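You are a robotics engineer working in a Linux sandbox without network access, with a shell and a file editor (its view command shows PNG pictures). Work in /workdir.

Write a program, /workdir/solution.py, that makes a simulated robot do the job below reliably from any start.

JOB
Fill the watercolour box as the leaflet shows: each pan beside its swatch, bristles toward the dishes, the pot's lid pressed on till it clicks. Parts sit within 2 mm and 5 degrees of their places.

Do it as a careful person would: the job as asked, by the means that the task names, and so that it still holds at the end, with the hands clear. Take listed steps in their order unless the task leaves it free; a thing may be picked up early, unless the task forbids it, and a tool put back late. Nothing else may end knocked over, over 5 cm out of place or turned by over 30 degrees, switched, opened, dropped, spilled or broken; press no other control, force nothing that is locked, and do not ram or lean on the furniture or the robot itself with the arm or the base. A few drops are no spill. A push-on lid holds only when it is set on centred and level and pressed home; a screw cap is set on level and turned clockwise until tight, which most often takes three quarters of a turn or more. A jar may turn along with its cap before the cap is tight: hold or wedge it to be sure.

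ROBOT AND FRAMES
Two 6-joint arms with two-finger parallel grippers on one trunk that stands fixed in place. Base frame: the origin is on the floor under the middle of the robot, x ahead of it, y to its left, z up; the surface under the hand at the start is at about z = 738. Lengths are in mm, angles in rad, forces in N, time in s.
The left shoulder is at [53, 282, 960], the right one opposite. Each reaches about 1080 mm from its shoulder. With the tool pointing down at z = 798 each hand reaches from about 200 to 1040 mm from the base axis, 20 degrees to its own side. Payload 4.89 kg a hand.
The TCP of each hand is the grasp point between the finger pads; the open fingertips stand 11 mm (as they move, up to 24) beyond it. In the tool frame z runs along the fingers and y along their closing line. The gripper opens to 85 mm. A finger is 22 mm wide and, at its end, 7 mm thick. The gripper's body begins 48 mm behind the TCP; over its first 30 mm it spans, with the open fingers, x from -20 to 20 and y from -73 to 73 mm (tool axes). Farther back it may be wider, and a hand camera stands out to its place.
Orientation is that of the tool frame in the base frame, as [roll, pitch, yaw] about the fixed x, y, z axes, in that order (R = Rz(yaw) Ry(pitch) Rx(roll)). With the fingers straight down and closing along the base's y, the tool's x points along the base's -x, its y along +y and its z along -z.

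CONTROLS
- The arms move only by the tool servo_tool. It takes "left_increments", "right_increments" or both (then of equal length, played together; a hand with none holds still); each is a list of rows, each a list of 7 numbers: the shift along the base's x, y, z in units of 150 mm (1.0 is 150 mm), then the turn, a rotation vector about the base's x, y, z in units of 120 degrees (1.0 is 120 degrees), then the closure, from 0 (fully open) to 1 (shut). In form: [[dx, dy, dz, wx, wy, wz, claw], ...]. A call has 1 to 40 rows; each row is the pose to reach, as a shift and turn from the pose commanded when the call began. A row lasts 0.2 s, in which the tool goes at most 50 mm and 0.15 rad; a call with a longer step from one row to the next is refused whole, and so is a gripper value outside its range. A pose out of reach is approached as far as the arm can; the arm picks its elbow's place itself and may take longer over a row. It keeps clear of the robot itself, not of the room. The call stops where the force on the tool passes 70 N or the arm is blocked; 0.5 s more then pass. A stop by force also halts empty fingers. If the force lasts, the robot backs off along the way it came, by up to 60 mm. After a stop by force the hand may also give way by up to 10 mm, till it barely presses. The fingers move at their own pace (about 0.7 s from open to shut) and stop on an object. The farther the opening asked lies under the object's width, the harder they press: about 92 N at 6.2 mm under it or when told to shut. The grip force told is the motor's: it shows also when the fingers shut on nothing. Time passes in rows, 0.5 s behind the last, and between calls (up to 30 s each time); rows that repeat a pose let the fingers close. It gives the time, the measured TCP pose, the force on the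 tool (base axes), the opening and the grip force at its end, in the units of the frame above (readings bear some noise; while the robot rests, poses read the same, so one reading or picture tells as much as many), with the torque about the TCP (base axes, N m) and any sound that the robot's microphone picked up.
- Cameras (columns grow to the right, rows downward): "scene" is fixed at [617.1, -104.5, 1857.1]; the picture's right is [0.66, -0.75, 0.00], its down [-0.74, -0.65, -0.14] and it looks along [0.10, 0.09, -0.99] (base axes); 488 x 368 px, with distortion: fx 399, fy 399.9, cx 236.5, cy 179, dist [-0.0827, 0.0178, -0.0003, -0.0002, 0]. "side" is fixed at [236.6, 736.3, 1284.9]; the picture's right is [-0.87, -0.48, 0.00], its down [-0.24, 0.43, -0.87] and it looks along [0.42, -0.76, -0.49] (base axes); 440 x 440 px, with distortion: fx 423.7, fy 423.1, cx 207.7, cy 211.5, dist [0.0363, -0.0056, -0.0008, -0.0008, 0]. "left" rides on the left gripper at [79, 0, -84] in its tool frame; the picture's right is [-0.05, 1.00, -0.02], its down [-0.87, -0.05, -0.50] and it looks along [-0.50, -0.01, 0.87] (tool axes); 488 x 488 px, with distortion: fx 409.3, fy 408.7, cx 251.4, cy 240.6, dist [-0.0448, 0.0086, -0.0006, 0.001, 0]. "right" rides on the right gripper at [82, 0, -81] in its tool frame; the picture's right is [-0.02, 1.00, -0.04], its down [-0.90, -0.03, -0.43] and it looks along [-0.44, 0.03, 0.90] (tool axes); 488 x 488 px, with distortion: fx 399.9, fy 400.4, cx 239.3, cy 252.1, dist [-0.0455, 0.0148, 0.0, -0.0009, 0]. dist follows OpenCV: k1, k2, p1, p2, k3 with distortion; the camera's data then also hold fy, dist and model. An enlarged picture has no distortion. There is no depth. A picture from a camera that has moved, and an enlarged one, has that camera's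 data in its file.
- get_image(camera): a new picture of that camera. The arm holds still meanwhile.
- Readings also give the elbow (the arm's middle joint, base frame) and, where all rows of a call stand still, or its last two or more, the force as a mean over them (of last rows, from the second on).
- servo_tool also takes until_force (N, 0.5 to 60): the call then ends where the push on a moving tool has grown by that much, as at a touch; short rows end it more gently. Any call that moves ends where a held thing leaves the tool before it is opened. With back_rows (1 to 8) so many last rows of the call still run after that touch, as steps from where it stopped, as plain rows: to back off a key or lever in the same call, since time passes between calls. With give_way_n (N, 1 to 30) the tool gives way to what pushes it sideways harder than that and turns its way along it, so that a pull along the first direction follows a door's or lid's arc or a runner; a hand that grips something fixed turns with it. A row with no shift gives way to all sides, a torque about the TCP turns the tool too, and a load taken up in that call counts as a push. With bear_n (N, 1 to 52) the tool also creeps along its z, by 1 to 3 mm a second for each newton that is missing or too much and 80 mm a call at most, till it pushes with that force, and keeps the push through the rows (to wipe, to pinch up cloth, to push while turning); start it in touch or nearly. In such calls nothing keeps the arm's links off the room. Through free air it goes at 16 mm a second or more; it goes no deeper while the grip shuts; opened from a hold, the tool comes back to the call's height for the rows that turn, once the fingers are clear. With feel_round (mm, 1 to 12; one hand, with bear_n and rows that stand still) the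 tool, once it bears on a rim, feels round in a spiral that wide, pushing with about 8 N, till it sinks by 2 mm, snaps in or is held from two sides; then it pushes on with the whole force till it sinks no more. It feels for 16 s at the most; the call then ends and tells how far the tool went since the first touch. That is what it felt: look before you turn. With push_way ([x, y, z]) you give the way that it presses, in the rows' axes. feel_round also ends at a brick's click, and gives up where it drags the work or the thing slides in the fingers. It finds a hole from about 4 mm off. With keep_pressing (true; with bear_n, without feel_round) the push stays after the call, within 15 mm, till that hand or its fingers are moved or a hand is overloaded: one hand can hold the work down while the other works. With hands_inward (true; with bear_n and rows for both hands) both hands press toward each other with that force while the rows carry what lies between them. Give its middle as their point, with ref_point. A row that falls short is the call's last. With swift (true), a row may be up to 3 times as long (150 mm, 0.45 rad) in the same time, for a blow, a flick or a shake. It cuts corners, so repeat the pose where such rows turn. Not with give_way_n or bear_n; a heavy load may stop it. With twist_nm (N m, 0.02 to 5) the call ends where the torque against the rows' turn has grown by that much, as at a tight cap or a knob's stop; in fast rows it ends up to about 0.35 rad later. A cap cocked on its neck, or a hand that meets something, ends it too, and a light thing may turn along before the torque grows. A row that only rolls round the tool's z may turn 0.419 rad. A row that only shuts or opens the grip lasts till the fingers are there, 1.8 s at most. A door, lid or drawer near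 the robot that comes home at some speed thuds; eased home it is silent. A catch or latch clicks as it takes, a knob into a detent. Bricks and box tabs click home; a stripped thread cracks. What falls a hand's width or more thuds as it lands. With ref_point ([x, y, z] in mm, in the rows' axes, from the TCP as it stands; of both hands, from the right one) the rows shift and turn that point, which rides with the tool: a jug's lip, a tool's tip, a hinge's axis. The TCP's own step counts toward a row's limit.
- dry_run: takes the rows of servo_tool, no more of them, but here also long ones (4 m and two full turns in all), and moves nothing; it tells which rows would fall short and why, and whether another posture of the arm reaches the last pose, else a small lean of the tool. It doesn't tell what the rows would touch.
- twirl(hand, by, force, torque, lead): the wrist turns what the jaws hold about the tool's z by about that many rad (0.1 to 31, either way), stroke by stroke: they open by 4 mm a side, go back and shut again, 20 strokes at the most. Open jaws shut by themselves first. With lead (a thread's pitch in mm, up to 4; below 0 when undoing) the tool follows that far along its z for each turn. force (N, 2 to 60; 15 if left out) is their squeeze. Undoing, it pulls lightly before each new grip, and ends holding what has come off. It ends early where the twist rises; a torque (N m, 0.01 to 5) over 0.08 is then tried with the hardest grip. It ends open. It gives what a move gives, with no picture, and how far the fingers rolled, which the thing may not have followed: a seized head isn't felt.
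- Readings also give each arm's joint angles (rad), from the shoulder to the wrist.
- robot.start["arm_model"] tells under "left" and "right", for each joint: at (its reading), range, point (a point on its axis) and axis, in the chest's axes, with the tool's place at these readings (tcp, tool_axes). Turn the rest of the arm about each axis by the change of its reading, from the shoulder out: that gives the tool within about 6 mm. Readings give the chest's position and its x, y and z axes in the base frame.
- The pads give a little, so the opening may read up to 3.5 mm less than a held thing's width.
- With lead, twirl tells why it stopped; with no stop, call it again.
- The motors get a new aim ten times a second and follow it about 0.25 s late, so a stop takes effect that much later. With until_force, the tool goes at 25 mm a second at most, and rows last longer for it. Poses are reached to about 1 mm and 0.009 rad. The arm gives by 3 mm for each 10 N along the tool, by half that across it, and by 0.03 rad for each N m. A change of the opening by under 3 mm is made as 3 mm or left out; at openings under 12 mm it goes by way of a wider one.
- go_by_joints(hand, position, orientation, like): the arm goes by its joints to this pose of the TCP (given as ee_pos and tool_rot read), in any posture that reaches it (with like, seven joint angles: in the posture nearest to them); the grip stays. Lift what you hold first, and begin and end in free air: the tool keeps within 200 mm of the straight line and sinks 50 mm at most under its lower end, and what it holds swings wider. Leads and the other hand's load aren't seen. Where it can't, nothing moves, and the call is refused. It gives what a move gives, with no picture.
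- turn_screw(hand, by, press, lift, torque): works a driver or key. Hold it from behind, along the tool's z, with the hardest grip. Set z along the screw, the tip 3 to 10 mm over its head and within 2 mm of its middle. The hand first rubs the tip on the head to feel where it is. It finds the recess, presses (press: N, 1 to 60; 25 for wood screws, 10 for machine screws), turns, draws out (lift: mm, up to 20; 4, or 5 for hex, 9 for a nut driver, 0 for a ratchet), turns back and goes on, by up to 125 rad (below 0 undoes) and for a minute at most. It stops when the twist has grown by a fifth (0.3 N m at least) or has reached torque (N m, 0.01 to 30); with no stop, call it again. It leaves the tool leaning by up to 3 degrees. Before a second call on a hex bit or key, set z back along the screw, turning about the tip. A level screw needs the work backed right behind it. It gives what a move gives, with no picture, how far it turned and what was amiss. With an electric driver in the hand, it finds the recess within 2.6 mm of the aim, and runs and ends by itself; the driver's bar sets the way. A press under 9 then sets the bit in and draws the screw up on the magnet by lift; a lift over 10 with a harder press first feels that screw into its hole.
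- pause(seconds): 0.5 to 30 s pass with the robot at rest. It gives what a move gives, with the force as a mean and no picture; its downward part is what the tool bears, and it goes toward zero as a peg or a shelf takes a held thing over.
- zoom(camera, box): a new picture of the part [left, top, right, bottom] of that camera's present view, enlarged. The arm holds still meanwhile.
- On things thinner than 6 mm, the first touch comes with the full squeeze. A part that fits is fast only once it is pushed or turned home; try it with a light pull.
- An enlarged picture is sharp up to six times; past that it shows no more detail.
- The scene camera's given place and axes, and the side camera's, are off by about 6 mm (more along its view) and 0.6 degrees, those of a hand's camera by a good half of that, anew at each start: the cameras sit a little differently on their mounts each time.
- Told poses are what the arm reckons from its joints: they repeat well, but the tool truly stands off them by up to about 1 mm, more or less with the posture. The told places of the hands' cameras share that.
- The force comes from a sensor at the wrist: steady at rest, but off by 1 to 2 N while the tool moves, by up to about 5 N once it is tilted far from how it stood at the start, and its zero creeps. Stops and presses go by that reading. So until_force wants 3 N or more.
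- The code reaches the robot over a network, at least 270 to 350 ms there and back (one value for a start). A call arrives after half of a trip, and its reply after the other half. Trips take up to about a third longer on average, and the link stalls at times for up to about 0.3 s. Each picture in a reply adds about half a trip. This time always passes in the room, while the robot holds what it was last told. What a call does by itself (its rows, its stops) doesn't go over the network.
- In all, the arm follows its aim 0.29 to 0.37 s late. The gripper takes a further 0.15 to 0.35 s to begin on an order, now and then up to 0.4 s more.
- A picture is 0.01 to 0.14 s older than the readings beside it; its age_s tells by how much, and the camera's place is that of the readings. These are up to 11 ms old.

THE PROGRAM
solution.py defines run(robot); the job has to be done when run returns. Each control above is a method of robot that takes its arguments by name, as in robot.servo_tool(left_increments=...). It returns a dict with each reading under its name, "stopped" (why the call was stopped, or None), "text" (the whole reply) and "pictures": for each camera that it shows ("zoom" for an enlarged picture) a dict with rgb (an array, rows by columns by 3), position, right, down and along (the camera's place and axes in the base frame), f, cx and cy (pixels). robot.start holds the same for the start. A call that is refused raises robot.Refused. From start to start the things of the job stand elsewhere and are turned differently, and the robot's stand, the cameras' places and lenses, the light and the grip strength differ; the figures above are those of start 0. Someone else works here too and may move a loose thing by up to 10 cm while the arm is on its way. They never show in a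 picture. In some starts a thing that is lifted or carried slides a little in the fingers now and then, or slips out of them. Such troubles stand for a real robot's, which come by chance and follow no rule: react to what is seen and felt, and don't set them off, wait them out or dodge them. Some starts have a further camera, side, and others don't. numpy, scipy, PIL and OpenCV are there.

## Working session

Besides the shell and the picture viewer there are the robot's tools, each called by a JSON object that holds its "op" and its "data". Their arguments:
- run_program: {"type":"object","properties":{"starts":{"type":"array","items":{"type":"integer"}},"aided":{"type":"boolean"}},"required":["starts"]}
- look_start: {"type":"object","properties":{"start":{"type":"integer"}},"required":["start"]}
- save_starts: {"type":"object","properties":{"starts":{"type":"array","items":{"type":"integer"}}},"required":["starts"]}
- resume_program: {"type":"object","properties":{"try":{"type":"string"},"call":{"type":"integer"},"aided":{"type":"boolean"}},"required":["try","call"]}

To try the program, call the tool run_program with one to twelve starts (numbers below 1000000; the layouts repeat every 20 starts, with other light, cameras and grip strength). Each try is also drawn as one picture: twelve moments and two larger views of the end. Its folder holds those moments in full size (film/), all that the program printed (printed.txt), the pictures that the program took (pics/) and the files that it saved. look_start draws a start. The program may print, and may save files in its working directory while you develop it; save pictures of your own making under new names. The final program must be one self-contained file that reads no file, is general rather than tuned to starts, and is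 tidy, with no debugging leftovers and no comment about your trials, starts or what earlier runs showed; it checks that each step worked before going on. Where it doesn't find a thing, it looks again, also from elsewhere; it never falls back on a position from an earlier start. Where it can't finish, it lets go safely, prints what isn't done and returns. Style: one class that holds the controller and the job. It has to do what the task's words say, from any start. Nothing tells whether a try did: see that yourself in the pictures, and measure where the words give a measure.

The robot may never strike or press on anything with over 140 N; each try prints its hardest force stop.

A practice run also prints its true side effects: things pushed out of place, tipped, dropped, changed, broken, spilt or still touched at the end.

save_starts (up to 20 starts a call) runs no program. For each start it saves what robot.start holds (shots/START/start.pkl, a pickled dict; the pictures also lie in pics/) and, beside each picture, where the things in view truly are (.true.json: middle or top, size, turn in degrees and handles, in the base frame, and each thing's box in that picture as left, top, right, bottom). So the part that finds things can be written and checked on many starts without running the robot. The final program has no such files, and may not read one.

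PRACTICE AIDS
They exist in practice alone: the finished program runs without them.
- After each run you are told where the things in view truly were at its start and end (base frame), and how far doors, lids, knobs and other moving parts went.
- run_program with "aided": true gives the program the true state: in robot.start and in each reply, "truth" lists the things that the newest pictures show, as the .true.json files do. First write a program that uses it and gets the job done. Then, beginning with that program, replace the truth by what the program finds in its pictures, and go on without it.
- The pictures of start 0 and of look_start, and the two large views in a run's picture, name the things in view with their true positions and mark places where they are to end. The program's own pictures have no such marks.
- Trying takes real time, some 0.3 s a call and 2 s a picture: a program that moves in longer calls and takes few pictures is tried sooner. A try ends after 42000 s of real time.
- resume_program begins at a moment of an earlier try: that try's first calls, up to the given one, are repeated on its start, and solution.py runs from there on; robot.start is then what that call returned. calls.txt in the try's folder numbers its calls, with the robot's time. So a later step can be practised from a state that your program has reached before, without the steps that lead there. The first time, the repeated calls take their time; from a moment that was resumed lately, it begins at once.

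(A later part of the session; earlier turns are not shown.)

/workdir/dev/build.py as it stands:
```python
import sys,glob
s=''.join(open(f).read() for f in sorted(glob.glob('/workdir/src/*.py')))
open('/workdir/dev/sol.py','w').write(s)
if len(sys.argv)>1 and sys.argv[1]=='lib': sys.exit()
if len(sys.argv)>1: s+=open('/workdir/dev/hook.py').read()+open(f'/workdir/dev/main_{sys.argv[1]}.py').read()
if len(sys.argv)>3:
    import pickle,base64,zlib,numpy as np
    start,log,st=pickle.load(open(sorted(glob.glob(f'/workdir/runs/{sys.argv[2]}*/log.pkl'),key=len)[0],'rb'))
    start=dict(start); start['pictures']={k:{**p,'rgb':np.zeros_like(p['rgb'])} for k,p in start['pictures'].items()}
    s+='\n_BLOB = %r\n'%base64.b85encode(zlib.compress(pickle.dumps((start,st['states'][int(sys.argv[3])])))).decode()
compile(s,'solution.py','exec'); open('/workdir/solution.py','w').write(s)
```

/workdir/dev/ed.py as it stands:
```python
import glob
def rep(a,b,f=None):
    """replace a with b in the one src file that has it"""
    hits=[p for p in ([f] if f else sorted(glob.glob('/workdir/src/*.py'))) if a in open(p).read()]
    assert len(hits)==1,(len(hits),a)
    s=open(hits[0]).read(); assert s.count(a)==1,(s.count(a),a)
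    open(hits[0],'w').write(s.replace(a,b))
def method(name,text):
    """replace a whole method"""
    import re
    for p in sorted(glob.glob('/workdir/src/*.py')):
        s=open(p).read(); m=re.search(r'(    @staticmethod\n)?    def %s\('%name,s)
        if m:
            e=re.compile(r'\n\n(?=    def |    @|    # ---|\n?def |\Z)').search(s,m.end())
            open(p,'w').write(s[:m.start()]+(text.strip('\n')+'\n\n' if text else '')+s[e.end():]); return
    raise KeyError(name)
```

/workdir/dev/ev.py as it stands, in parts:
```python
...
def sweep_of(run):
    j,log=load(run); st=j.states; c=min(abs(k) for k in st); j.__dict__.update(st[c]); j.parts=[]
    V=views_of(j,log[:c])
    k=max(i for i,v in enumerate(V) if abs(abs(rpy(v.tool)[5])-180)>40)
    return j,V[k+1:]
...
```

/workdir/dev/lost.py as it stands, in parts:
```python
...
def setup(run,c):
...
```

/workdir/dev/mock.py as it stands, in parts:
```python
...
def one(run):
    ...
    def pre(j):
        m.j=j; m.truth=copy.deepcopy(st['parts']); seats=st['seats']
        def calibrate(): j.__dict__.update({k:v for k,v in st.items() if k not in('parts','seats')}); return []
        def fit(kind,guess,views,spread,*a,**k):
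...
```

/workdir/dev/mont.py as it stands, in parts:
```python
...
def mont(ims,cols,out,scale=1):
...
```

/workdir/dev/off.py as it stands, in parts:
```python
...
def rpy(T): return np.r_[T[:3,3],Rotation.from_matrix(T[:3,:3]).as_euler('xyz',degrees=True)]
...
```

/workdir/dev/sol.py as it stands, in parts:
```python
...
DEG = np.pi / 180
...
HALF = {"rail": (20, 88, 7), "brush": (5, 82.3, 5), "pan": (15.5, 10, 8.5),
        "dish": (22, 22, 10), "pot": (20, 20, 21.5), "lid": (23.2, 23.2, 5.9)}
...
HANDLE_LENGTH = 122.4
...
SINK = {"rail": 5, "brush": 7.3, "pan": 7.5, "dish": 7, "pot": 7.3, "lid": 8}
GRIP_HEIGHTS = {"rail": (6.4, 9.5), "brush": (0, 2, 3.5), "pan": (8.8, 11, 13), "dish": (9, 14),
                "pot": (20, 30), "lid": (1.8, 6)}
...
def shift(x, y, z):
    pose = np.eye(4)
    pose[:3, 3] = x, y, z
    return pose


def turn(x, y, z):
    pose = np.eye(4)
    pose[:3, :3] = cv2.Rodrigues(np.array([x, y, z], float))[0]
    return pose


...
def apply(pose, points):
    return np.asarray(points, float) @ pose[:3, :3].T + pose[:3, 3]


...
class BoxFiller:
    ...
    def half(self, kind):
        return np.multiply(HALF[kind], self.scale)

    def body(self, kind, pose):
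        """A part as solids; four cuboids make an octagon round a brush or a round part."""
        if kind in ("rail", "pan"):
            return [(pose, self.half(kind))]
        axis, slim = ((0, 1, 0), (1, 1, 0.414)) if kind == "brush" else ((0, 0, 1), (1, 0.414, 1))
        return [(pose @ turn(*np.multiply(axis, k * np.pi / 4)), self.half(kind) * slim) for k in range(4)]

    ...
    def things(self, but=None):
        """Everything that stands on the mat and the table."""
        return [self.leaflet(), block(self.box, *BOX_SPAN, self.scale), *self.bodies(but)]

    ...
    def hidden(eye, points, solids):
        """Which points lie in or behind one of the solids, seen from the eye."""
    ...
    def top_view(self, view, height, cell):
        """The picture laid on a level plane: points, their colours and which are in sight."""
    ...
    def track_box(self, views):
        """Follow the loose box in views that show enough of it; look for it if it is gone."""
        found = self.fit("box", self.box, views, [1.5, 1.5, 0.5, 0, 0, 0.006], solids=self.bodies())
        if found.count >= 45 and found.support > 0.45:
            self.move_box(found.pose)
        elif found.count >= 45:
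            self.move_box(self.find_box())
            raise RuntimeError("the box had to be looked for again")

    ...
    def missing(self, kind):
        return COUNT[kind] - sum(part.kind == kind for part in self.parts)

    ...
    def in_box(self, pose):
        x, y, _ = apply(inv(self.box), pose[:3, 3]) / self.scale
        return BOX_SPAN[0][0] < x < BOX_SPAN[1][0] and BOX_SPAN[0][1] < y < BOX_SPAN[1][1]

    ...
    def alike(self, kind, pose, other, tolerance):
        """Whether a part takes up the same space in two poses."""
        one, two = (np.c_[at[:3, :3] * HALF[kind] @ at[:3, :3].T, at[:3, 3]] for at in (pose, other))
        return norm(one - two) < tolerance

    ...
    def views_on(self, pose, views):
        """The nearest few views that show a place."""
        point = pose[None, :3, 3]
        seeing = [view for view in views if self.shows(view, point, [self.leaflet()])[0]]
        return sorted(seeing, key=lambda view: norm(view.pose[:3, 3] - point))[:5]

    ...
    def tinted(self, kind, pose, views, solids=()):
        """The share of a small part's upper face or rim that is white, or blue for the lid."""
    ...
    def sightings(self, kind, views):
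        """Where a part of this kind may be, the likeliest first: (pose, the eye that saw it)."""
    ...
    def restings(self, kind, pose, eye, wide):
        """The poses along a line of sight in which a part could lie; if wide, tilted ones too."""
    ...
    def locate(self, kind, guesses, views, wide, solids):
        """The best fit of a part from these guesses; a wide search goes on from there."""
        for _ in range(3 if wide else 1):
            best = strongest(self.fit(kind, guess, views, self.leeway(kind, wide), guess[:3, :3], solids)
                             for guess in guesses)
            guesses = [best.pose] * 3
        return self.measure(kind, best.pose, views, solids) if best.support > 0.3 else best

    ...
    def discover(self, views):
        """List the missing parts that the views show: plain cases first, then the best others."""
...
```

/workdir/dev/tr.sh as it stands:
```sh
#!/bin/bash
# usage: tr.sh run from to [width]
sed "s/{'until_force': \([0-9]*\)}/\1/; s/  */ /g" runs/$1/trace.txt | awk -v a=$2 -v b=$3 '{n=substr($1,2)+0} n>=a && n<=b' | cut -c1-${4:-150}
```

View /workdir/v/a.png

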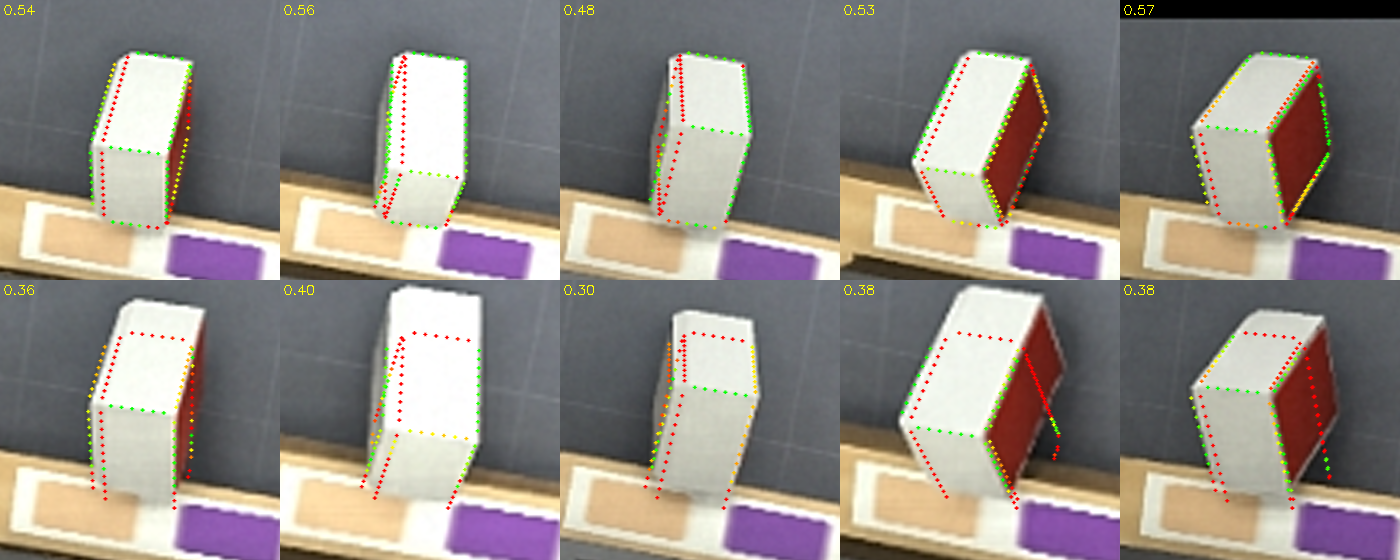

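```bash
cd /workdir && cat > /tmp/e.py <<'E'
import sys; sys.path.insert(0,'/workdir/dev')
from ed import *
method('candidates','''
    def candidates(self, kind, sightings, views, wide):
        """Parts measured at the best sightings that nothing known accounts for, while any lack."""
        lacking = self.missing(kind)
        tries, found = 25 + 2 * lacking, []
        for pose, eye in sightings:
            if not tries or not self.missing(kind):
                return
            known = self.parts if wide else self.parts + found
            on_mat = [solid for part in known if not self.in_box(part.pose)
                      for solid in self.body(part.kind, part.pose)]
            if self.hidden(eye, pose[None, :3, 3], on_mat)[0] or any(
                    self.alike(kind, pose, part.pose, 4) for part in known):
                continue
            near, solids = self.views_on(pose, views), self.things()
            guesses = list(self.restings(kind, pose, eye, wide))
            if guesses and len(near) > 1:
                tries -= 1
                part = self.locate(kind, guesses, near, wide, solids)
                if (part.support > 0.4 and part.evidence > 30
                        and self.tinted(kind, part.pose, near, solids) > 0.75):
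                    lacking -= not self.doubles(part, self.parts + found)
                    tries = tries if lacking > 0 else min(tries, 5)
                    found.append(part)
                    yield part
''')
method('doubted','''
    @staticmethod
    def doubles(part, others):
        """Whether one of the others is of the same kind as a part and at the same place."""
        return any(norm(other.pose[:3, 3] - part.pose[:3, 3]) < 1.5 * min(HALF[part.kind])
                   for other in others if other is not part and other.kind == part.kind)

    def doubted(self, part):
        """Whether a part doubles another, or close looks have kept failing to find it there."""
        return (self.doubles(part, self.parts)
                or sum(self.alike(part.kind, part.pose, pose, 3) for pose in self.decoys) > 1)
''')
E
python /tmp/e.py; cd dev;  python -W ignore lost.py 016_start9,612,pan 016_start9,876,pan; cd ..; dev/tr.sh 016_start4 348 460 150 | grep "discover\|strike\|inspect True"|head -5;  dev/tr.sh 016_start4 1199 1320 150 | grep "discover\|strike\|inspect True" | head -6; dev/tr.sh 016_start1 470 620 150 | grep "discover\|strike\|inspect True\|FAIL" | head -12
```

```text
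016_start9 612 [564. -88. 774.] sightings 130 near [(6, [557.0, -88.0, 766.0, -84.0, 90.0, 0.0]), (7, [562.0, -87.0, 761.0, 90.0, 0.0, 176.0]), (43, [573.0, -88.0, 766.0, -84.0, 90.0, 0.0]), (54, [570.0, -94.0, 761.0, 90.0, 0.0, 20.0]), (66, [560.0, -94.0, 761.0, 90.0, 0.0, 156.0])]
  1 5 [555. -87. 769.  76.  88. 160.] 0.16 -91 tint 0.88
  2 5 [563. -89. 763.  89.   6. 176.] 0.27 -37 tint 0.91
W 21 5 [571. -89. 774. -90.  47.  -3.] 0.41 33 tint 1.00
W 18 5 [564. -88. 775.  91.  45. 178.] 0.54 121 tint 1.00
  tries [27, 12] 31s [('pan', [564.0, -88.0, 775.0, 91.0, 45.0, 178.0], 0.54)]
016_start9 876 [565. -88. 774.] sightings 121 near [(11, [559.0, -89.0, 766.0, -98.0, 90.0, 0.0]), (12, [562.0, -90.0, 761.0, 90.0, 0.0, 176.0]), (27, [561.0, -84.0, 761.0, 90.0, 0.0, 10.0])]
  1 2 [ 562.  -89.  773.   88.   89. -173.] 0.26 -14 tint 1.00
  5 2 [563. -90. 764. -91.  -1. 175.] 0.30 -10 tint 0.88
  6 2 [563. -86. 767.  89.  -0.  10.] 0.25 -22 tint 0.92
W 20 2 [564. -86. 768. -71.  71.  15.] 0.31 -8 tint 1.00
W 27 2 [565. -89. 774. -91.  42. 176.] 0.44 25 tint 1.00
W 23 2 [565. -86. 772. -76.   1.  -6.] 0.33 -4 tint 1.00
  tries [27, 27] 52s []
#348 t=672 inspect True brush [663.4 157.5 786.9 0. -0. 4.1] None
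#354 t=682 inspect True brush [ 584.4 397.5 768.8 1.5 0. -178.3] None
#362 t=704 strike brush [642.6 163.7 814.4 0.2 0.1 11.3]
#372 t=719 discover [] missing {'brush': 1}
#449 t=828 discover [('brush', 642, 185, 794, -1, 0, 25, 0.68)] missing {}
#1199 t=2464 inspect True pot [709.3 19.7 786.2 -0. -0.4 148.8] None
#1203 t=2472 inspect True lid [ 393.3 179.8 750.3 0. -0.6 -128.1] None
#1210 t=2489 strike lid [ 708.8 19.4 825. -0. -0. -128.1]
#1220 t=2503 discover [] missing {'lid': 1}
#1297 t=2613 discover [('lid', 639, 53, 782, 0, -13, 119, 0.8)] missing {}
#1301 t=2628 inspect True lid [638.7 53.4 782.8 0. -12.8 120.9] None
#471 t=1015 inspect True brush [754.4 182.5 761.6 -4.6 0. 167.7] None
#477 t=1032 FAIL advance the brush slipped out of the fingers
#478 t=1035 strike brush [792.9 -3.9 816.1 8.3 2.2 44.4]
#488 t=1048 discover [] missing {'brush': 1}
#569 t=1169 FAIL advance the box had to be looked for again
```

```bash
cd /workdir && dev/tr.sh 016_start1 478 640 150 | grep -v "PRINT\|recover" | head; dev/tr.sh 016_start3 119 172 150 | grep -v "PRINT\|recover\|settle\|jaws\|move \|fit inspect" | head -20; cat runs/01[46]*/trace.txt | grep "fit track_box" | awk '$10>=45 {print $8}' | sort -n | awk '{a[NR]=$1} END {print NR; for(i=1;i<=25;i++) printf "%s ", a[i]; print "median", a[int(NR/2)]}'
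```

```text
#478 t=1035 search brush [792.9 -3.9 816.1 8.3 2.2 44.4]
#478 t=1035 strike brush [792.9 -3.9 816.1 8.3 2.2 44.4]
#488 t=1048 fit track_box box 5 sup 0.51 n 1287 moved [ 2.9 0. -0. 0. 0. -0.4]
#488 t=1048 seated True far brush [-0.1 -0.1 -0.7 0.1 -0. -0.3]
#488 t=1048 discover [] missing {'brush': 1}
#488 t=1048 == advance near brush cpu 200
#565 t=1158 fit track_box box 38 sup 0.45 n 2163 moved [-0.7 0.3 -0.2 0. 0. -0.3]
#569 t=1169 fit track_box box 1 sup 0.67 n 396 moved [-0.4 0.2 -0.1 -0.1 0.1 0.1]
#569 t=1169 fit track_box box 1 sup 0.67 n 396 moved [-1.6 0.4 -0.1 -0.1 0.1 0.3]
#569 t=1169 fit track_box box 1 sup 0.30 n 396 moved [-6.3 5.8 6.6 -0.3 0.1 0.2]
#119 t=210 discover [('rail', 793, 374, 762, 0, 0, 14, 0.73), ('pan', 716, -376, 764, 0, 0, 45, 0.64), ('pan', 616, -394, 764, 0, 0, 60, 0.64), ('dish
#119 t=210 == advance far rail cpu 99
#125 t=250 inspect True rail [793.2 373.9 762.6 -0.2 0. 13.8] None
#125 t=250 pick left rail cost 1.7 w 39.4 open 48.4 [ 791.5 380.6 784.8 -180. 0.2 103.8] -> [752.7 33.5 798. 180. 0. 96.9]
#127 t=255 fit pick rail 1 sup 0.83 n 196 moved [ 0.2 0.2 0. 0.1 0. -0. ]
#132 DROP far rail
#133 t=268 FAIL advance the rail slipped out of the fingers
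#134 t=270 search rail [753.5 26.1 816.4 -0.1 -0.3 7.1]
#134 t=270 strike rail [753.5 26.1 816.4 -0.1 -0.3 7.1]
#144 t=285 fit track_box box 5 sup 0.44 n 1481 moved [ 0. 0.1 -0.1 0. 0. -0. ]
#147 t=289 fit track_box box 1 sup 0.51 n 396 moved [ 0.2 0.3 -0.5 -0.3 -0.1 -0.1]
#147 t=289 fit track_box box 1 sup 0.51 n 396 moved [ 1.8 -0.5 -0.5 -0.3 -0.1 -1.4]
#147 t=289 fit track_box box 1 sup 0.24 n 396 moved [-6.9 5. 7.6 0.2 -0.3 0.1]
#147 t=289 fit track_box box 1 sup 0.51 n 396 moved [ 1.8 1.5 -7.5 -0.3 -0.1 0.2]
#147 t=289 fit track_box box 1 sup 0.26 n 396 moved [ 3. 1.9 3.7 0.1 -0.2 -0. ]
#147 t=289 fit track_box box 1 sup 0.51 n 396 moved [ 4.3 3.4 -14.4 -0.3 -0.1 0.2]
#147 t=289 fit track_box box 1 sup 0.51 n 396 moved [ 0. 0. -0. -0. 0. 0.]
#147 t=289 fit track_box box 1 sup 0.40 n 396 moved [-0. 0. -0. -0. -0. -0.]
#147 t=289 fit track_box box 1 sup 0.37 n 396 moved [ 0. -0. -0. 0. -0. -0.]
#147 t=289 fit track_box box 1 sup 0.33 n 385 moved [-0. 0. -0. -0. -0. -0.]
724
0.07 0.08 0.08 0.08 0.09 0.09 0.09 0.10 0.10 0.10 0.11 0.11 0.11 0.12 0.12 0.13 0.13 0.13 0.13 0.13 0.13 0.13 0.13 0.14 0.14 median 0.78
```

```bash
cd /workdir && cat > /tmp/e.py <<'E'
import sys; sys.path.insert(0,'/workdir/dev')
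from ed import *
rep("found.count >= 45 and found.support > 0.45","found.count >= 45 and found.support > 0.36")
E
python /tmp/e.py; cat > /tmp/a.py <<'E'
import sys; sys.path.insert(0,'/workdir/dev')
from lost import *
from ev import sweep_of
def spot2(self, height, view):
    grid, flat, seen = self.top_view(view, height, 1.25)
    tint = np.log((flat[..., 1] + flat[..., 2] + 20) / (2 * flat[..., 0] + 20))
    tint = ndimage.gaussian_filter(ndimage.white_tophat(tint, 15) * seen, 2)
    crest = np.uint8(tint > np.maximum(0.12, 0.85 * ndimage.maximum_filter(tint, 5)))
    length = HANDLE_LENGTH * self.scale
    lines = cv2.HoughLinesP(crest, 1, DEG / 2, 40, minLineLength=0.5 * length, maxLineGap=10)
    hits=[]
    for u, v, u2, v2 in [] if lines is None else lines.reshape(-1,4):
        middle, way = (grid[v, u] + grid[v2, u2]) / 2, grid[v2, u2] - grid[v, u]
        back = shift(0, length / 2 - self.half("brush")[1], 0)
        hits.append((1 - 4*abs(norm(way) / length - 1), shift(*middle) @ turn(0, 0, np.arctan2(-way[0], way[1])) @ back))
    return sorted(hits,key=lambda h:-h[0])
ims=[]
for run,c in (('016_start4',372),('016_start1',488),('016_start3',399)):
    j,V,T=setup(run,c); ims+=[V[0].rgb[...,::-1],V[3].rgb[...,::-1]]
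    j.spot_brushes=partial(spot2,j); S=j.sightings('brush',V); print(run,len(S),[rpy(p)[[0,1,5]].round().tolist() for p,e in S[:8]])
    n=len(j.parts); j.discover(V); print('  ',[(rpy(p.pose).round(),p.support) for p in j.parts[n:]])
mont(ims,3,'v/a.png',0.8)
for run in '014_start11 014_start15 012_start5 012_start10 016_start1 016_start14 016_start16 016_start2 016_start3 016_start34 016_start4 016_start9'.split():
    j,V=sweep_of(run); st=j.states; P=st[min(k for k in st if k>0)]['parts']; j.parts=[p for p in P if p.kind!='brush']; j.stand=[]; j.decoys=[]
    j.spot_brushes=partial(spot2,j); S=j.sightings('brush',V); n=len(j.parts)
    f=j.locate; k=[0,0]
    def g(a,b,c,w,s): k[w]+=1; return f(a,b,c,w,s)
    j.locate=g; j.missing=lambda kind: (2-sum(p.kind=='brush' for p in j.parts))*(kind=='brush')
    j.discover(V); print(run,len(S),k,[(round(min(norm(q.pose[:3,3]-p.pose[:3,3]) for q in P),1),round(p.support,2)) for p in j.parts[n:]])
E
python -W ignore /tmp/a.py | sed 's/np.float64//g'
```

```text
016_start4 6 [[646.0, 178.0, 25.0], [663.0, 146.0, 4.0], [646.0, 183.0, 27.0], [663.0, 152.0, 3.0], [649.0, 178.0, 29.0], [637.0, 191.0, 24.0]]
   [(array([642., 185., 794.,  -1.,   0.,  25.]), 0.670419454574585)]
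016_start1 9 [[791.0, 32.0, 52.0], [802.0, -56.0, -1.0], [785.0, 29.0, 56.0], [800.0, 38.0, 52.0], [795.0, -52.0, -3.0], [798.0, -65.0, -2.0], [801.0, 42.0, 58.0], [802.0, -40.0, -2.0]]
   [(array([784.,  45., 765., -12.,   0.,  50.]), 0.5528101325035095)]
016_start3 6 [[717.0, 5.0, 8.0], [720.0, 15.0, 7.0], [653.0, 130.0, -86.0], [720.0, 25.0, 7.0], [658.0, 134.0, -86.0], [714.0, 23.0, 5.0]]
   [(array([721.,   2., 791.,  -1.,   0.,   6.]), 0.6395700573921204)]
014_start11 8 [2, 7] [((0.2), 0.61), ((0.3), 0.53)]
014_start15 12 [2, 7] [((0.2), 0.56), ((1.2), 0.52)]
012_start5 10 [2, 7] [((0.4), 0.61), ((0.5), 0.6)]
012_start10 5 [2, 0] [((0.3), 0.66), ((0.1), 0.68)]
016_start1 6 [2, 6] [((0.5), 0.56), ((0.8), 0.54)]
016_start14 6 [2, 6] [((0.2), 0.55), ((0.0), 0.47)]
016_start16 7 [2, 4] [((0.3), 0.65), ((0.4), 0.6)]
016_start2 7 [2, 7] [((0.2), 0.6), ((0.3), 0.55)]
016_start3 8 [2, 7] [((0.0), 0.59), ((0.0), 0.56)]
016_start34 7 [2, 3] [((0.1), 0.65), ((0.0), 0.6)]
016_start4 7 [2, 0] [((0.0), 0.66), ((0.0), 0.69)]
016_start9 9 [2, 5] [((0.2), 0.67), ((0.0), 0.6)]
```

View /workdir/v/a.png

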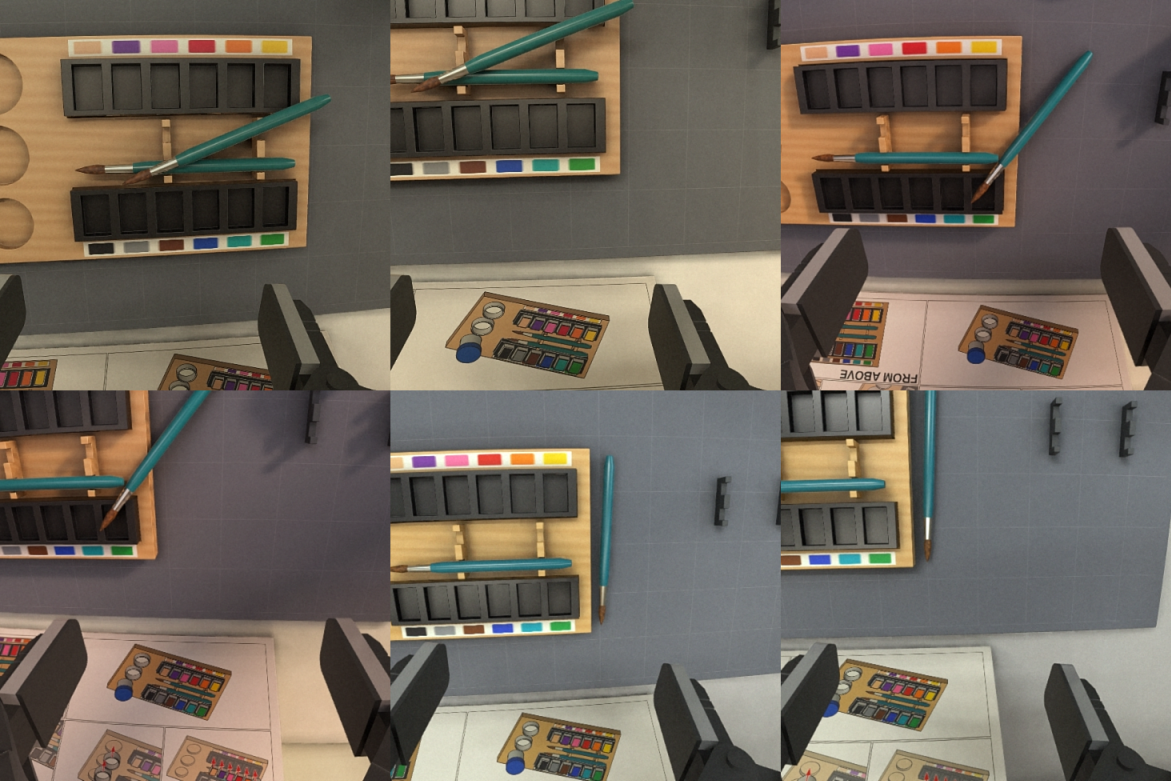

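```bash
cd /workdir && cat > /tmp/e.py <<'E'
import sys; sys.path.insert(0,'/workdir/dev')
from ed import *
method('doubles','''
    def doubles(self, part, others):
        """Whether a part's middle lies within another one of its kind."""
        return any((np.abs(apply(inv(other.pose), part.pose[:3, 3])) < self.half(part.kind) + 1.5).all()
                   for other in others if other is not part and other.kind == part.kind)
''')
method('spot_brushes','''
    def spot_brushes(self, height, view):
        """Where the view shows a blue-green streak like a brush's handle: (score, pose)."""
        grid, flat, seen = self.top_view(view, height, 1.25)
        tint = np.log((flat[..., 1] + flat[..., 2] + 20) / (2 * flat[..., 0] + 20))
        tint = ndimage.gaussian_filter(ndimage.white_tophat(tint, 15) * seen, 2)
        crest = np.uint8(tint > np.maximum(0.1, 0.85 * ndimage.maximum_filter(tint, 5)))
        length, hits = HANDLE_LENGTH * self.scale, []
        lines = cv2.HoughLinesP(crest, 1, DEG / 2, 40, minLineLength=length / 2, maxLineGap=10)
        for line in [] if lines is None else lines.reshape(-1, 4):
            ends = grid[line[1::2], line[::2]]
            way = ends[1] - ends[0]
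            pose = shift(*ends.mean(0)) @ turn(0, 0, np.arctan2(-way[0], way[1]))
            hits.append((1 - 4 * abs(norm(way) / length - 1),
                         pose @ shift(0, length / 2 - self.half("brush")[1], 0)))
        return hits
''')
E
python /tmp/e.py; tail -3 src/c_see.py | cat -A | cut -c1-60; cd dev; python -W ignore lost.py 016_start3,399,brush,695,133,761 016_start4,372,brush,642,185,794 | tail -12
```

```text
                         pose @ shift(0, length / 2 - self.h
        return hits$
$
016_start3 399 [695. 133. 761.] sightings 5 near []
  tries [5, 5] 21s [('brush', [654.0, 133.0, 763.0, 1.0, 0.0, -86.0], 0.51)]
016_start4 372 [642. 185. 794.] sightings 5 near [(2, [645.0, 178.0, 794.0, 0.0, 0.0, 26.0]), (3, [645.0, 185.0, 794.0, 0.0, 0.0, 27.0])]
  13 5 [642. 185. 794.  -1.   0.  25.] 0.67 201 tint 1.00
  tries [3, 0] 3s [('brush', [642.0, 185.0, 794.0, -1.0, 0.0, 25.0], 0.67)]
```

```bash
cd /workdir && dev/tr.sh 016_start14 380 420 130 | grep "pick\b\|inspect \(True\|False\)\|FAIL\|DROP\|discover\|seated" | grep -v " fit " | head -8; echo; dev/tr.sh 016_start14 1185 1230 130 | grep "pick\b\|inspect \(True\|False\)\|FAIL\|DROP\|discover" | grep -v " fit " | head -8; echo;  dev/tr.sh 016_start4 1122 1199 130 | grep "pick\b\|inspect \(True\|False\)\|FAIL\|DROP\|discover\|check_load" | grep -v " fit pick" | head -24
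```

```text
#392 t=829 inspect True brush [781. -25. 777.4 -0.1 -0. 4.1] None
#392 t=829 seated True near brush [ 0.5 0.4 -0.1 -0.1 -0. 0.2]
#396 t=837 inspect True pan [ 774.5 -458.4 747.1 91.2 -0.6 -3.9] [0.36 0.26 0.23]
#400 t=844 inspect True pan [ 830.5 -280.1 754.7 -0.5 0.6 170.3] [0.24 0.23 0.24]
#404 t=851 inspect True pan [ 774.2 -458.2 747.4 91. -0.4 -3.8] [0.36 0.27 0.23]
#404 t=851 pick right pan cost 1.0 w 29.1 open 38.1 [ 772.8 -477. 764.2 179.4 -46. 86.6] -> [ 662.7 84.6 773.9 -180. 45. -145.9]
#419 t=889 inspect True pan [677.7 94.1 754.2 -0.3 -0.1 124.4] [0.5 0.36 0.32]
#419 t=889 pick right pan cost 1.0 w 18.7 open 27.7 [677.6 94. 778.9 179.7 -0.1 124.4] -> [ 836.6 -35.2 798.4 180. 0. -176.1]

#1185 t=2481 inspect True lid [ 499.7 47.1 742.4 0. -0.3 -161.8] None
#1185 t=2481 pick right lid cost 0.0 w 43.5 open 52.5 [ 499.8 47.1 760.9 179.9 -0.3 -146.8] -> [ 850.1 -154.5 814.2 -180. 0. -176.
#1191 DROP lid
#1192 t=2497 FAIL advance the lid slipped out of the fingers
#1203 t=2512 discover [('lid', 765, -115, 778, 0, -25, 113, 0.7)] missing {}
#1207 t=2524 inspect True lid [ 764.7 -114.8 777.1 0. -25. 111.7] None
#1207 t=2524 pick right lid cost 2.8 w 43.5 open 52.5 [ 766.5 -122.3 794.2 169.9 22.6 -99.7] -> [ 690.8 110.2 771.4 -180. 0. -145.
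#1223 t=2559 inspect True pan [ 839.2 -61.2 772.7 -2.5 -0.3 -175.9] [0.63 0.65 0.66]

#1122 t=2294 inspect True dish [604.4 6.8 775.7 -0. -0.3 71.6] None
#1127 t=2305 inspect True pot [489.2 345. 775.6 0. -0.4 -47.9] None
#1127 t=2305 pick left pot cost 0.0 w 39.8 open 48.8 [ 489.1 345.1 796.9 -179.7 0.2 -167.9] -> [709.3 19.5 808.3 180. 0. 156.6]
#1132 DROP pot
#1133 t=2318 FAIL advance the pot slipped out of the fingers
#1144 t=2334 discover [('pot', 497, 196, 776, 180, -6, -37, 0.56)] missing {}
#1148 t=2351 inspect True pot [496.3 197.7 774.2 180. -0.7 -73.2] None
#1148 t=2351 pick left pot cost 2.5 w 39.8 open 48.8 [497.4 193.8 779.5 180. 35.3 -73.2] -> [ 545.5 -94. 779.1 -180. -54. -175.9]
#1156 t=2375 fit check_load pot 1 sup 0.69 n 51 moved [ 0.1 -0.1 -0.1 0. -0.5 0. ]
#1156 t=2375 fit check_load pot 1 sup 0.86 n 52 moved [-0.2 0.1 0.2 -0.3 4.4 0. ]
#1167 t=2395 inspect True pot [ 543.8 -94.6 775.6 -180. -89.7 -176. ] None
#1167 t=2395 pick left pot cost 1.0 w 39.8 open 48.8 [ 539.5 -94.9 781.3 -180. 45.3 -176. ] -> [ 535.4 55.7 780.7 -180. -45. -175.
#1174 t=2411 fit check_load pot 1 sup 0.16 n 96 moved [-0.1 0. 0.1 -0. 0. -0. ]
#1174 t=2411 fit check_load pot 1 sup 0.55 n 125 moved [-5.4 -0.3 1. 0.5 -7.4 -0. ]
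#1174 t=2411 FAIL advance the pot sits badly in the fingers
#1183 t=2434 inspect True pot [ 535.2 -19.8 775.3 0. -0.4 -111.9] None
#1183 t=2434 pick left pot cost 0.0 w 39.8 open 48.8 [ 535.3 -19.7 796.6 -179.6 0.1 143.1] -> [709.6 19.7 808.3 180. 0. 156.7]
#1191 t=2449 fit check_load pot 1 sup 0.83 n 124 moved [ 0.8 -0.3 -0. -0.4 -1. 0. ]
#1191 t=2449 fit check_load pot 1 sup 0.84 n 125 moved [ 1. -0.5 -0.3 -0.5 -1.1 0. ]
#1199 t=2464 inspect True pot [709.3 19.7 786.2 -0. -0.4 148.8] None
```

```bash
cd /workdir && sed -i "s/if k not in('parts','seats')}); return \[\]/if k not in('parts','seats')}); return []\n        def find_stand(v): j.stand=[block(j.mat@shift(*np.multiply((-39.5,246,-18),j.scale)),*s,j.scale) for s in REST_SPANS]\n        j.find_stand=find_stand/" dev/mock.py && python dev/build.py full && time python dev/mock.py 016_start2 016_start34 && grep " pick " /tmp/mock/016_start34/trace.txt | grep -v fit | sed 's/  */ /g' | cut -c1-150
```

```text
016_start2 #347 t=899 PRINT The box is filled. cpu 6 calls 347 t 899.1999999999999
016_start34 #368 t=955 PRINT The box is filled. cpu 8 calls 368 t 955.0000000000019
#45 t=102 pick left rail cost 1.9 w 37.3 open 46.3 [ 798.1 212.7 774.2 -179.6 0.1 -93.4] -> [ 833.9 -15.2 787.8 -180. 0. 93.8]
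#63 t=148 pick left rail cost 1.9 w 37.3 open 46.3 [ 869.3 214.7 774.9 -179.6 -0.2 -91.5] -> [ 746.4 -20.9 787.8 -180. 0. 93.8]
#81 t=193 pick left brush cost 5.1 w 9.3 open 11.7 [750.6 171.4 779.2 180. -1.1 -86.2] -> [ 799.7 7.8 796.3 -180. 0. 93.8]
#96 t=236 pick left brush cost 7.3 w 9.3 open 18.3 [727.8 174.9 780.5 180. -13.2 -86.2] -> [777.7 1.3 798.1 180. -12. 93.8]
#111 t=280 pick right pan cost 1.1 w 28.9 open 37.9 [ 766.3 -475. 763.1 179.6 -44.4 80.1] -> [ 646.9 101.2 773.1 -180. 45. -146.2]
#122 t=312 pick right pan cost 1.0 w 18.7 open 27.7 [661.2 110.7 779.3 180. 0. 123.8] -> [ 835.2 -34.7 797.5 -180. 0. -176.2]
#135 t=343 pick right pan cost 0.2 w 18.7 open 27.7 [ 844.4 -224.3 778.1 -179.2 0.2 -148.9] -> [ 830. 43.5 797.5 -180. 0. -176.2]
#148 t=373 pick right pan cost 4.5 w 28.9 open 37.9 [ 756.9 -301.4 776.8 -179.5 0.3 88.5] -> [831.9 15.1 797. 180. 0. -86.2]
#161 t=411 pick right pan cost 0.9 w 28.9 open 37.9 [ 629.6 -236.4 768. 179.9 0.7 162.7] -> [833.5 -8.6 797. 180. 0. -86.2]
#174 t=444 pick right pan cost 1.2 w 28.9 open 37.9 [ 849.8 -347.4 776.7 179.8 0.1 130.2] -> [836.9 -60.8 797. 180. 0. -86.2]
#188 t=484 pick right pan cost 1.8 w 28.9 open 37.9 [ 829.7 -280.2 777.2 -179.5 0.2 -100. ] -> [838.7 -86.8 797. 180. 0. -86.2]
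#201 t=516 pick right pan cost 0.5 w 18.7 open 27.7 [ 740.1 -253.5 777.7 179.5 0.6 -123.8] -> [ 747.7 -40.5 797.5 -180. 0. -176.2]
#214 t=548 pick right pan cost 0.7 w 18.7 open 27.7 [ 801.6 -359.2 777.8 -179.9 0.3 105.4] -> [ 742.5 37.7 797.5 -180. 0. -176.2]
#227 t=583 pick right pan cost 4.3 w 28.9 open 37.9 [ 685.4 -377.4 777.4 -179.5 0.2 -111.2] -> [744.4 9.3 797. 180. 0. -86.2]
#240 t=617 pick right pan cost 1.2 w 28.9 open 37.9 [ 641.3 -344.2 771.5 162.2 9. 121.6] -> [746. -14.4 797. 180. 0. -86.2]
#254 t=658 pick right pan cost 0.4 w 15.9 open 24.9 [ 829. -455.3 765.2 179.3 -0. 111.9] -> [ 661.2 110.7 774.9 -180. 0. -146.2]
#265 t=686 pick right pan cost 4.1 w 28.9 open 37.9 [671.5 95.3 773.1 180. -45. 123.8] -> [ 646.9 101.2 773.1 -180. 45. -146.2]
#276 t=718 pick right pan cost 0.9 w 28.9 open 37.9 [ 661.2 110.7 778.8 180. 0. -146.2] -> [749.4 -66.6 797. 180. 0. -86.2]
#289 t=751 pick right pan cost 1.9 w 28.9 open 37.9 [ 610.9 -426.3 768. 179.6 0. 78.2] -> [751.1 -92.6 797. 180. 0. -86.2]
#303 t=793 pick right dish cost 0.0 w 41.1 open 50.1 [ 913.8 -244.9 776.5 -180. 1.1 -170.8] -> [ 799.3 -156.8 787.9 -180. 0. -176.2]
#316 t=822 pick right dish cost 0.0 w 41.1 open 50.1 [ 920.5 -349.6 776.4 -178.8 1.2 179.5] -> [ 750. -160. 787.9 -180. 0. -176.2]
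#330 t=855 pick right pot cost 1.0 w 37.3 open 46.3 [ 585.1 282.6 777.3 -179.4 0.4 -136.7] -> [ 848.7 -153.5 798.3 180. 0. -176.2]
#344 t=891 pick right lid cost 0.6 w 43.3 open 52.3 [ 498.6 47. 759.9 180. -1.3 -132.5] -> [ 848.7 -153.5 813.3 180. 0. -161.2]
real	0m9.007s
user	0m15.112s
sys	0m0.229s
```

```bash
cd /workdir && python - <<'E'
import sys; sys.path.insert(0,'/workdir/dev')
from ed import *
rep('"brush": (0, 2, 3.5),','"brush": (1.6, 3.2),')
E
python dev/build.py full && python dev/mock.py 016_start2 016_start34 016_start4 016_start16 && grep -h " pick .* brush" /tmp/mock/016_start{34,4,16}/trace.txt | grep -v fit | sed 's/  */ /g' | cut -c1-140; grep -h "jaws" /tmp/mock/016_start34/trace.txt | awk '{printf "%s ", $5}'
```

```text
016_start2 #346 t=893 PRINT The box is filled. cpu 6 calls 346 t 892.9999999999998
016_start34 #368 t=955 PRINT The box is filled. cpu 7 calls 368 t 955.4000000000018
016_start4 #335 t=836 PRINT The box is filled. cpu 11 calls 335 t 835.8000000000001
016_start16 #336 t=860 PRINT The box is filled. cpu 15 calls 336 t 859.6000000000009
#81 t=193 pick left brush cost 2.8 w 9.3 open 13.3 [750.6 171.4 780.7 180. -1.1 -86.2] -> [ 799.7 7.8 797.8 -180. 0. 93.8]
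#96 t=236 pick left brush cost 2.8 w 9.3 open 18.3 [728.2 169.9 780.4 180. -1.2 -86.2] -> [ 777.3 6.3 797.8 -180. 0. 93.8]
#81 t=182 pick left brush cost 2.7 w 9.9 open 13.9 [610. 366.2 790.2 180. -1.5 -86. ] -> [662.3 192.3 808. 180. 0. 94.1]
#96 t=223 pick left brush cost 2.7 w 9.9 open 18.9 [586.3 364.5 790.2 180. -1.4 -85.9] -> [638.5 190.6 808. 180. 0. 94.1]
#81 t=194 pick left brush cost 2.8 w 9.4 open 13.4 [ 770.8 281.7 788.5 -180. -1.6 -91.6] -> [803.8 113.5 805.1 180. 0. 88.6]
#96 t=236 pick left brush cost 2.9 w 9.4 open 18.4 [750. 344.8 788.5 180. -0.4 88.3] -> [781.3 114. 805.1 180. 0. 88.6]
32.3 46.3 32.3 46.3 4.3 18.3 4.3 15.3 23.9 37.9 13.7 27.7 13.7 27.7 23.9 32.9 23.9 34.9 23.9 34.9 23.9 34.9 13.7 27.7 13.7 27.7 23.9 37.9 23.9 34.9 10.9 24.9 23.9 37.9 23.9 34.9 23.9 34.9 36.1 50.1 36.1 50.1 32.3 46.3 38.3 52.3 
```

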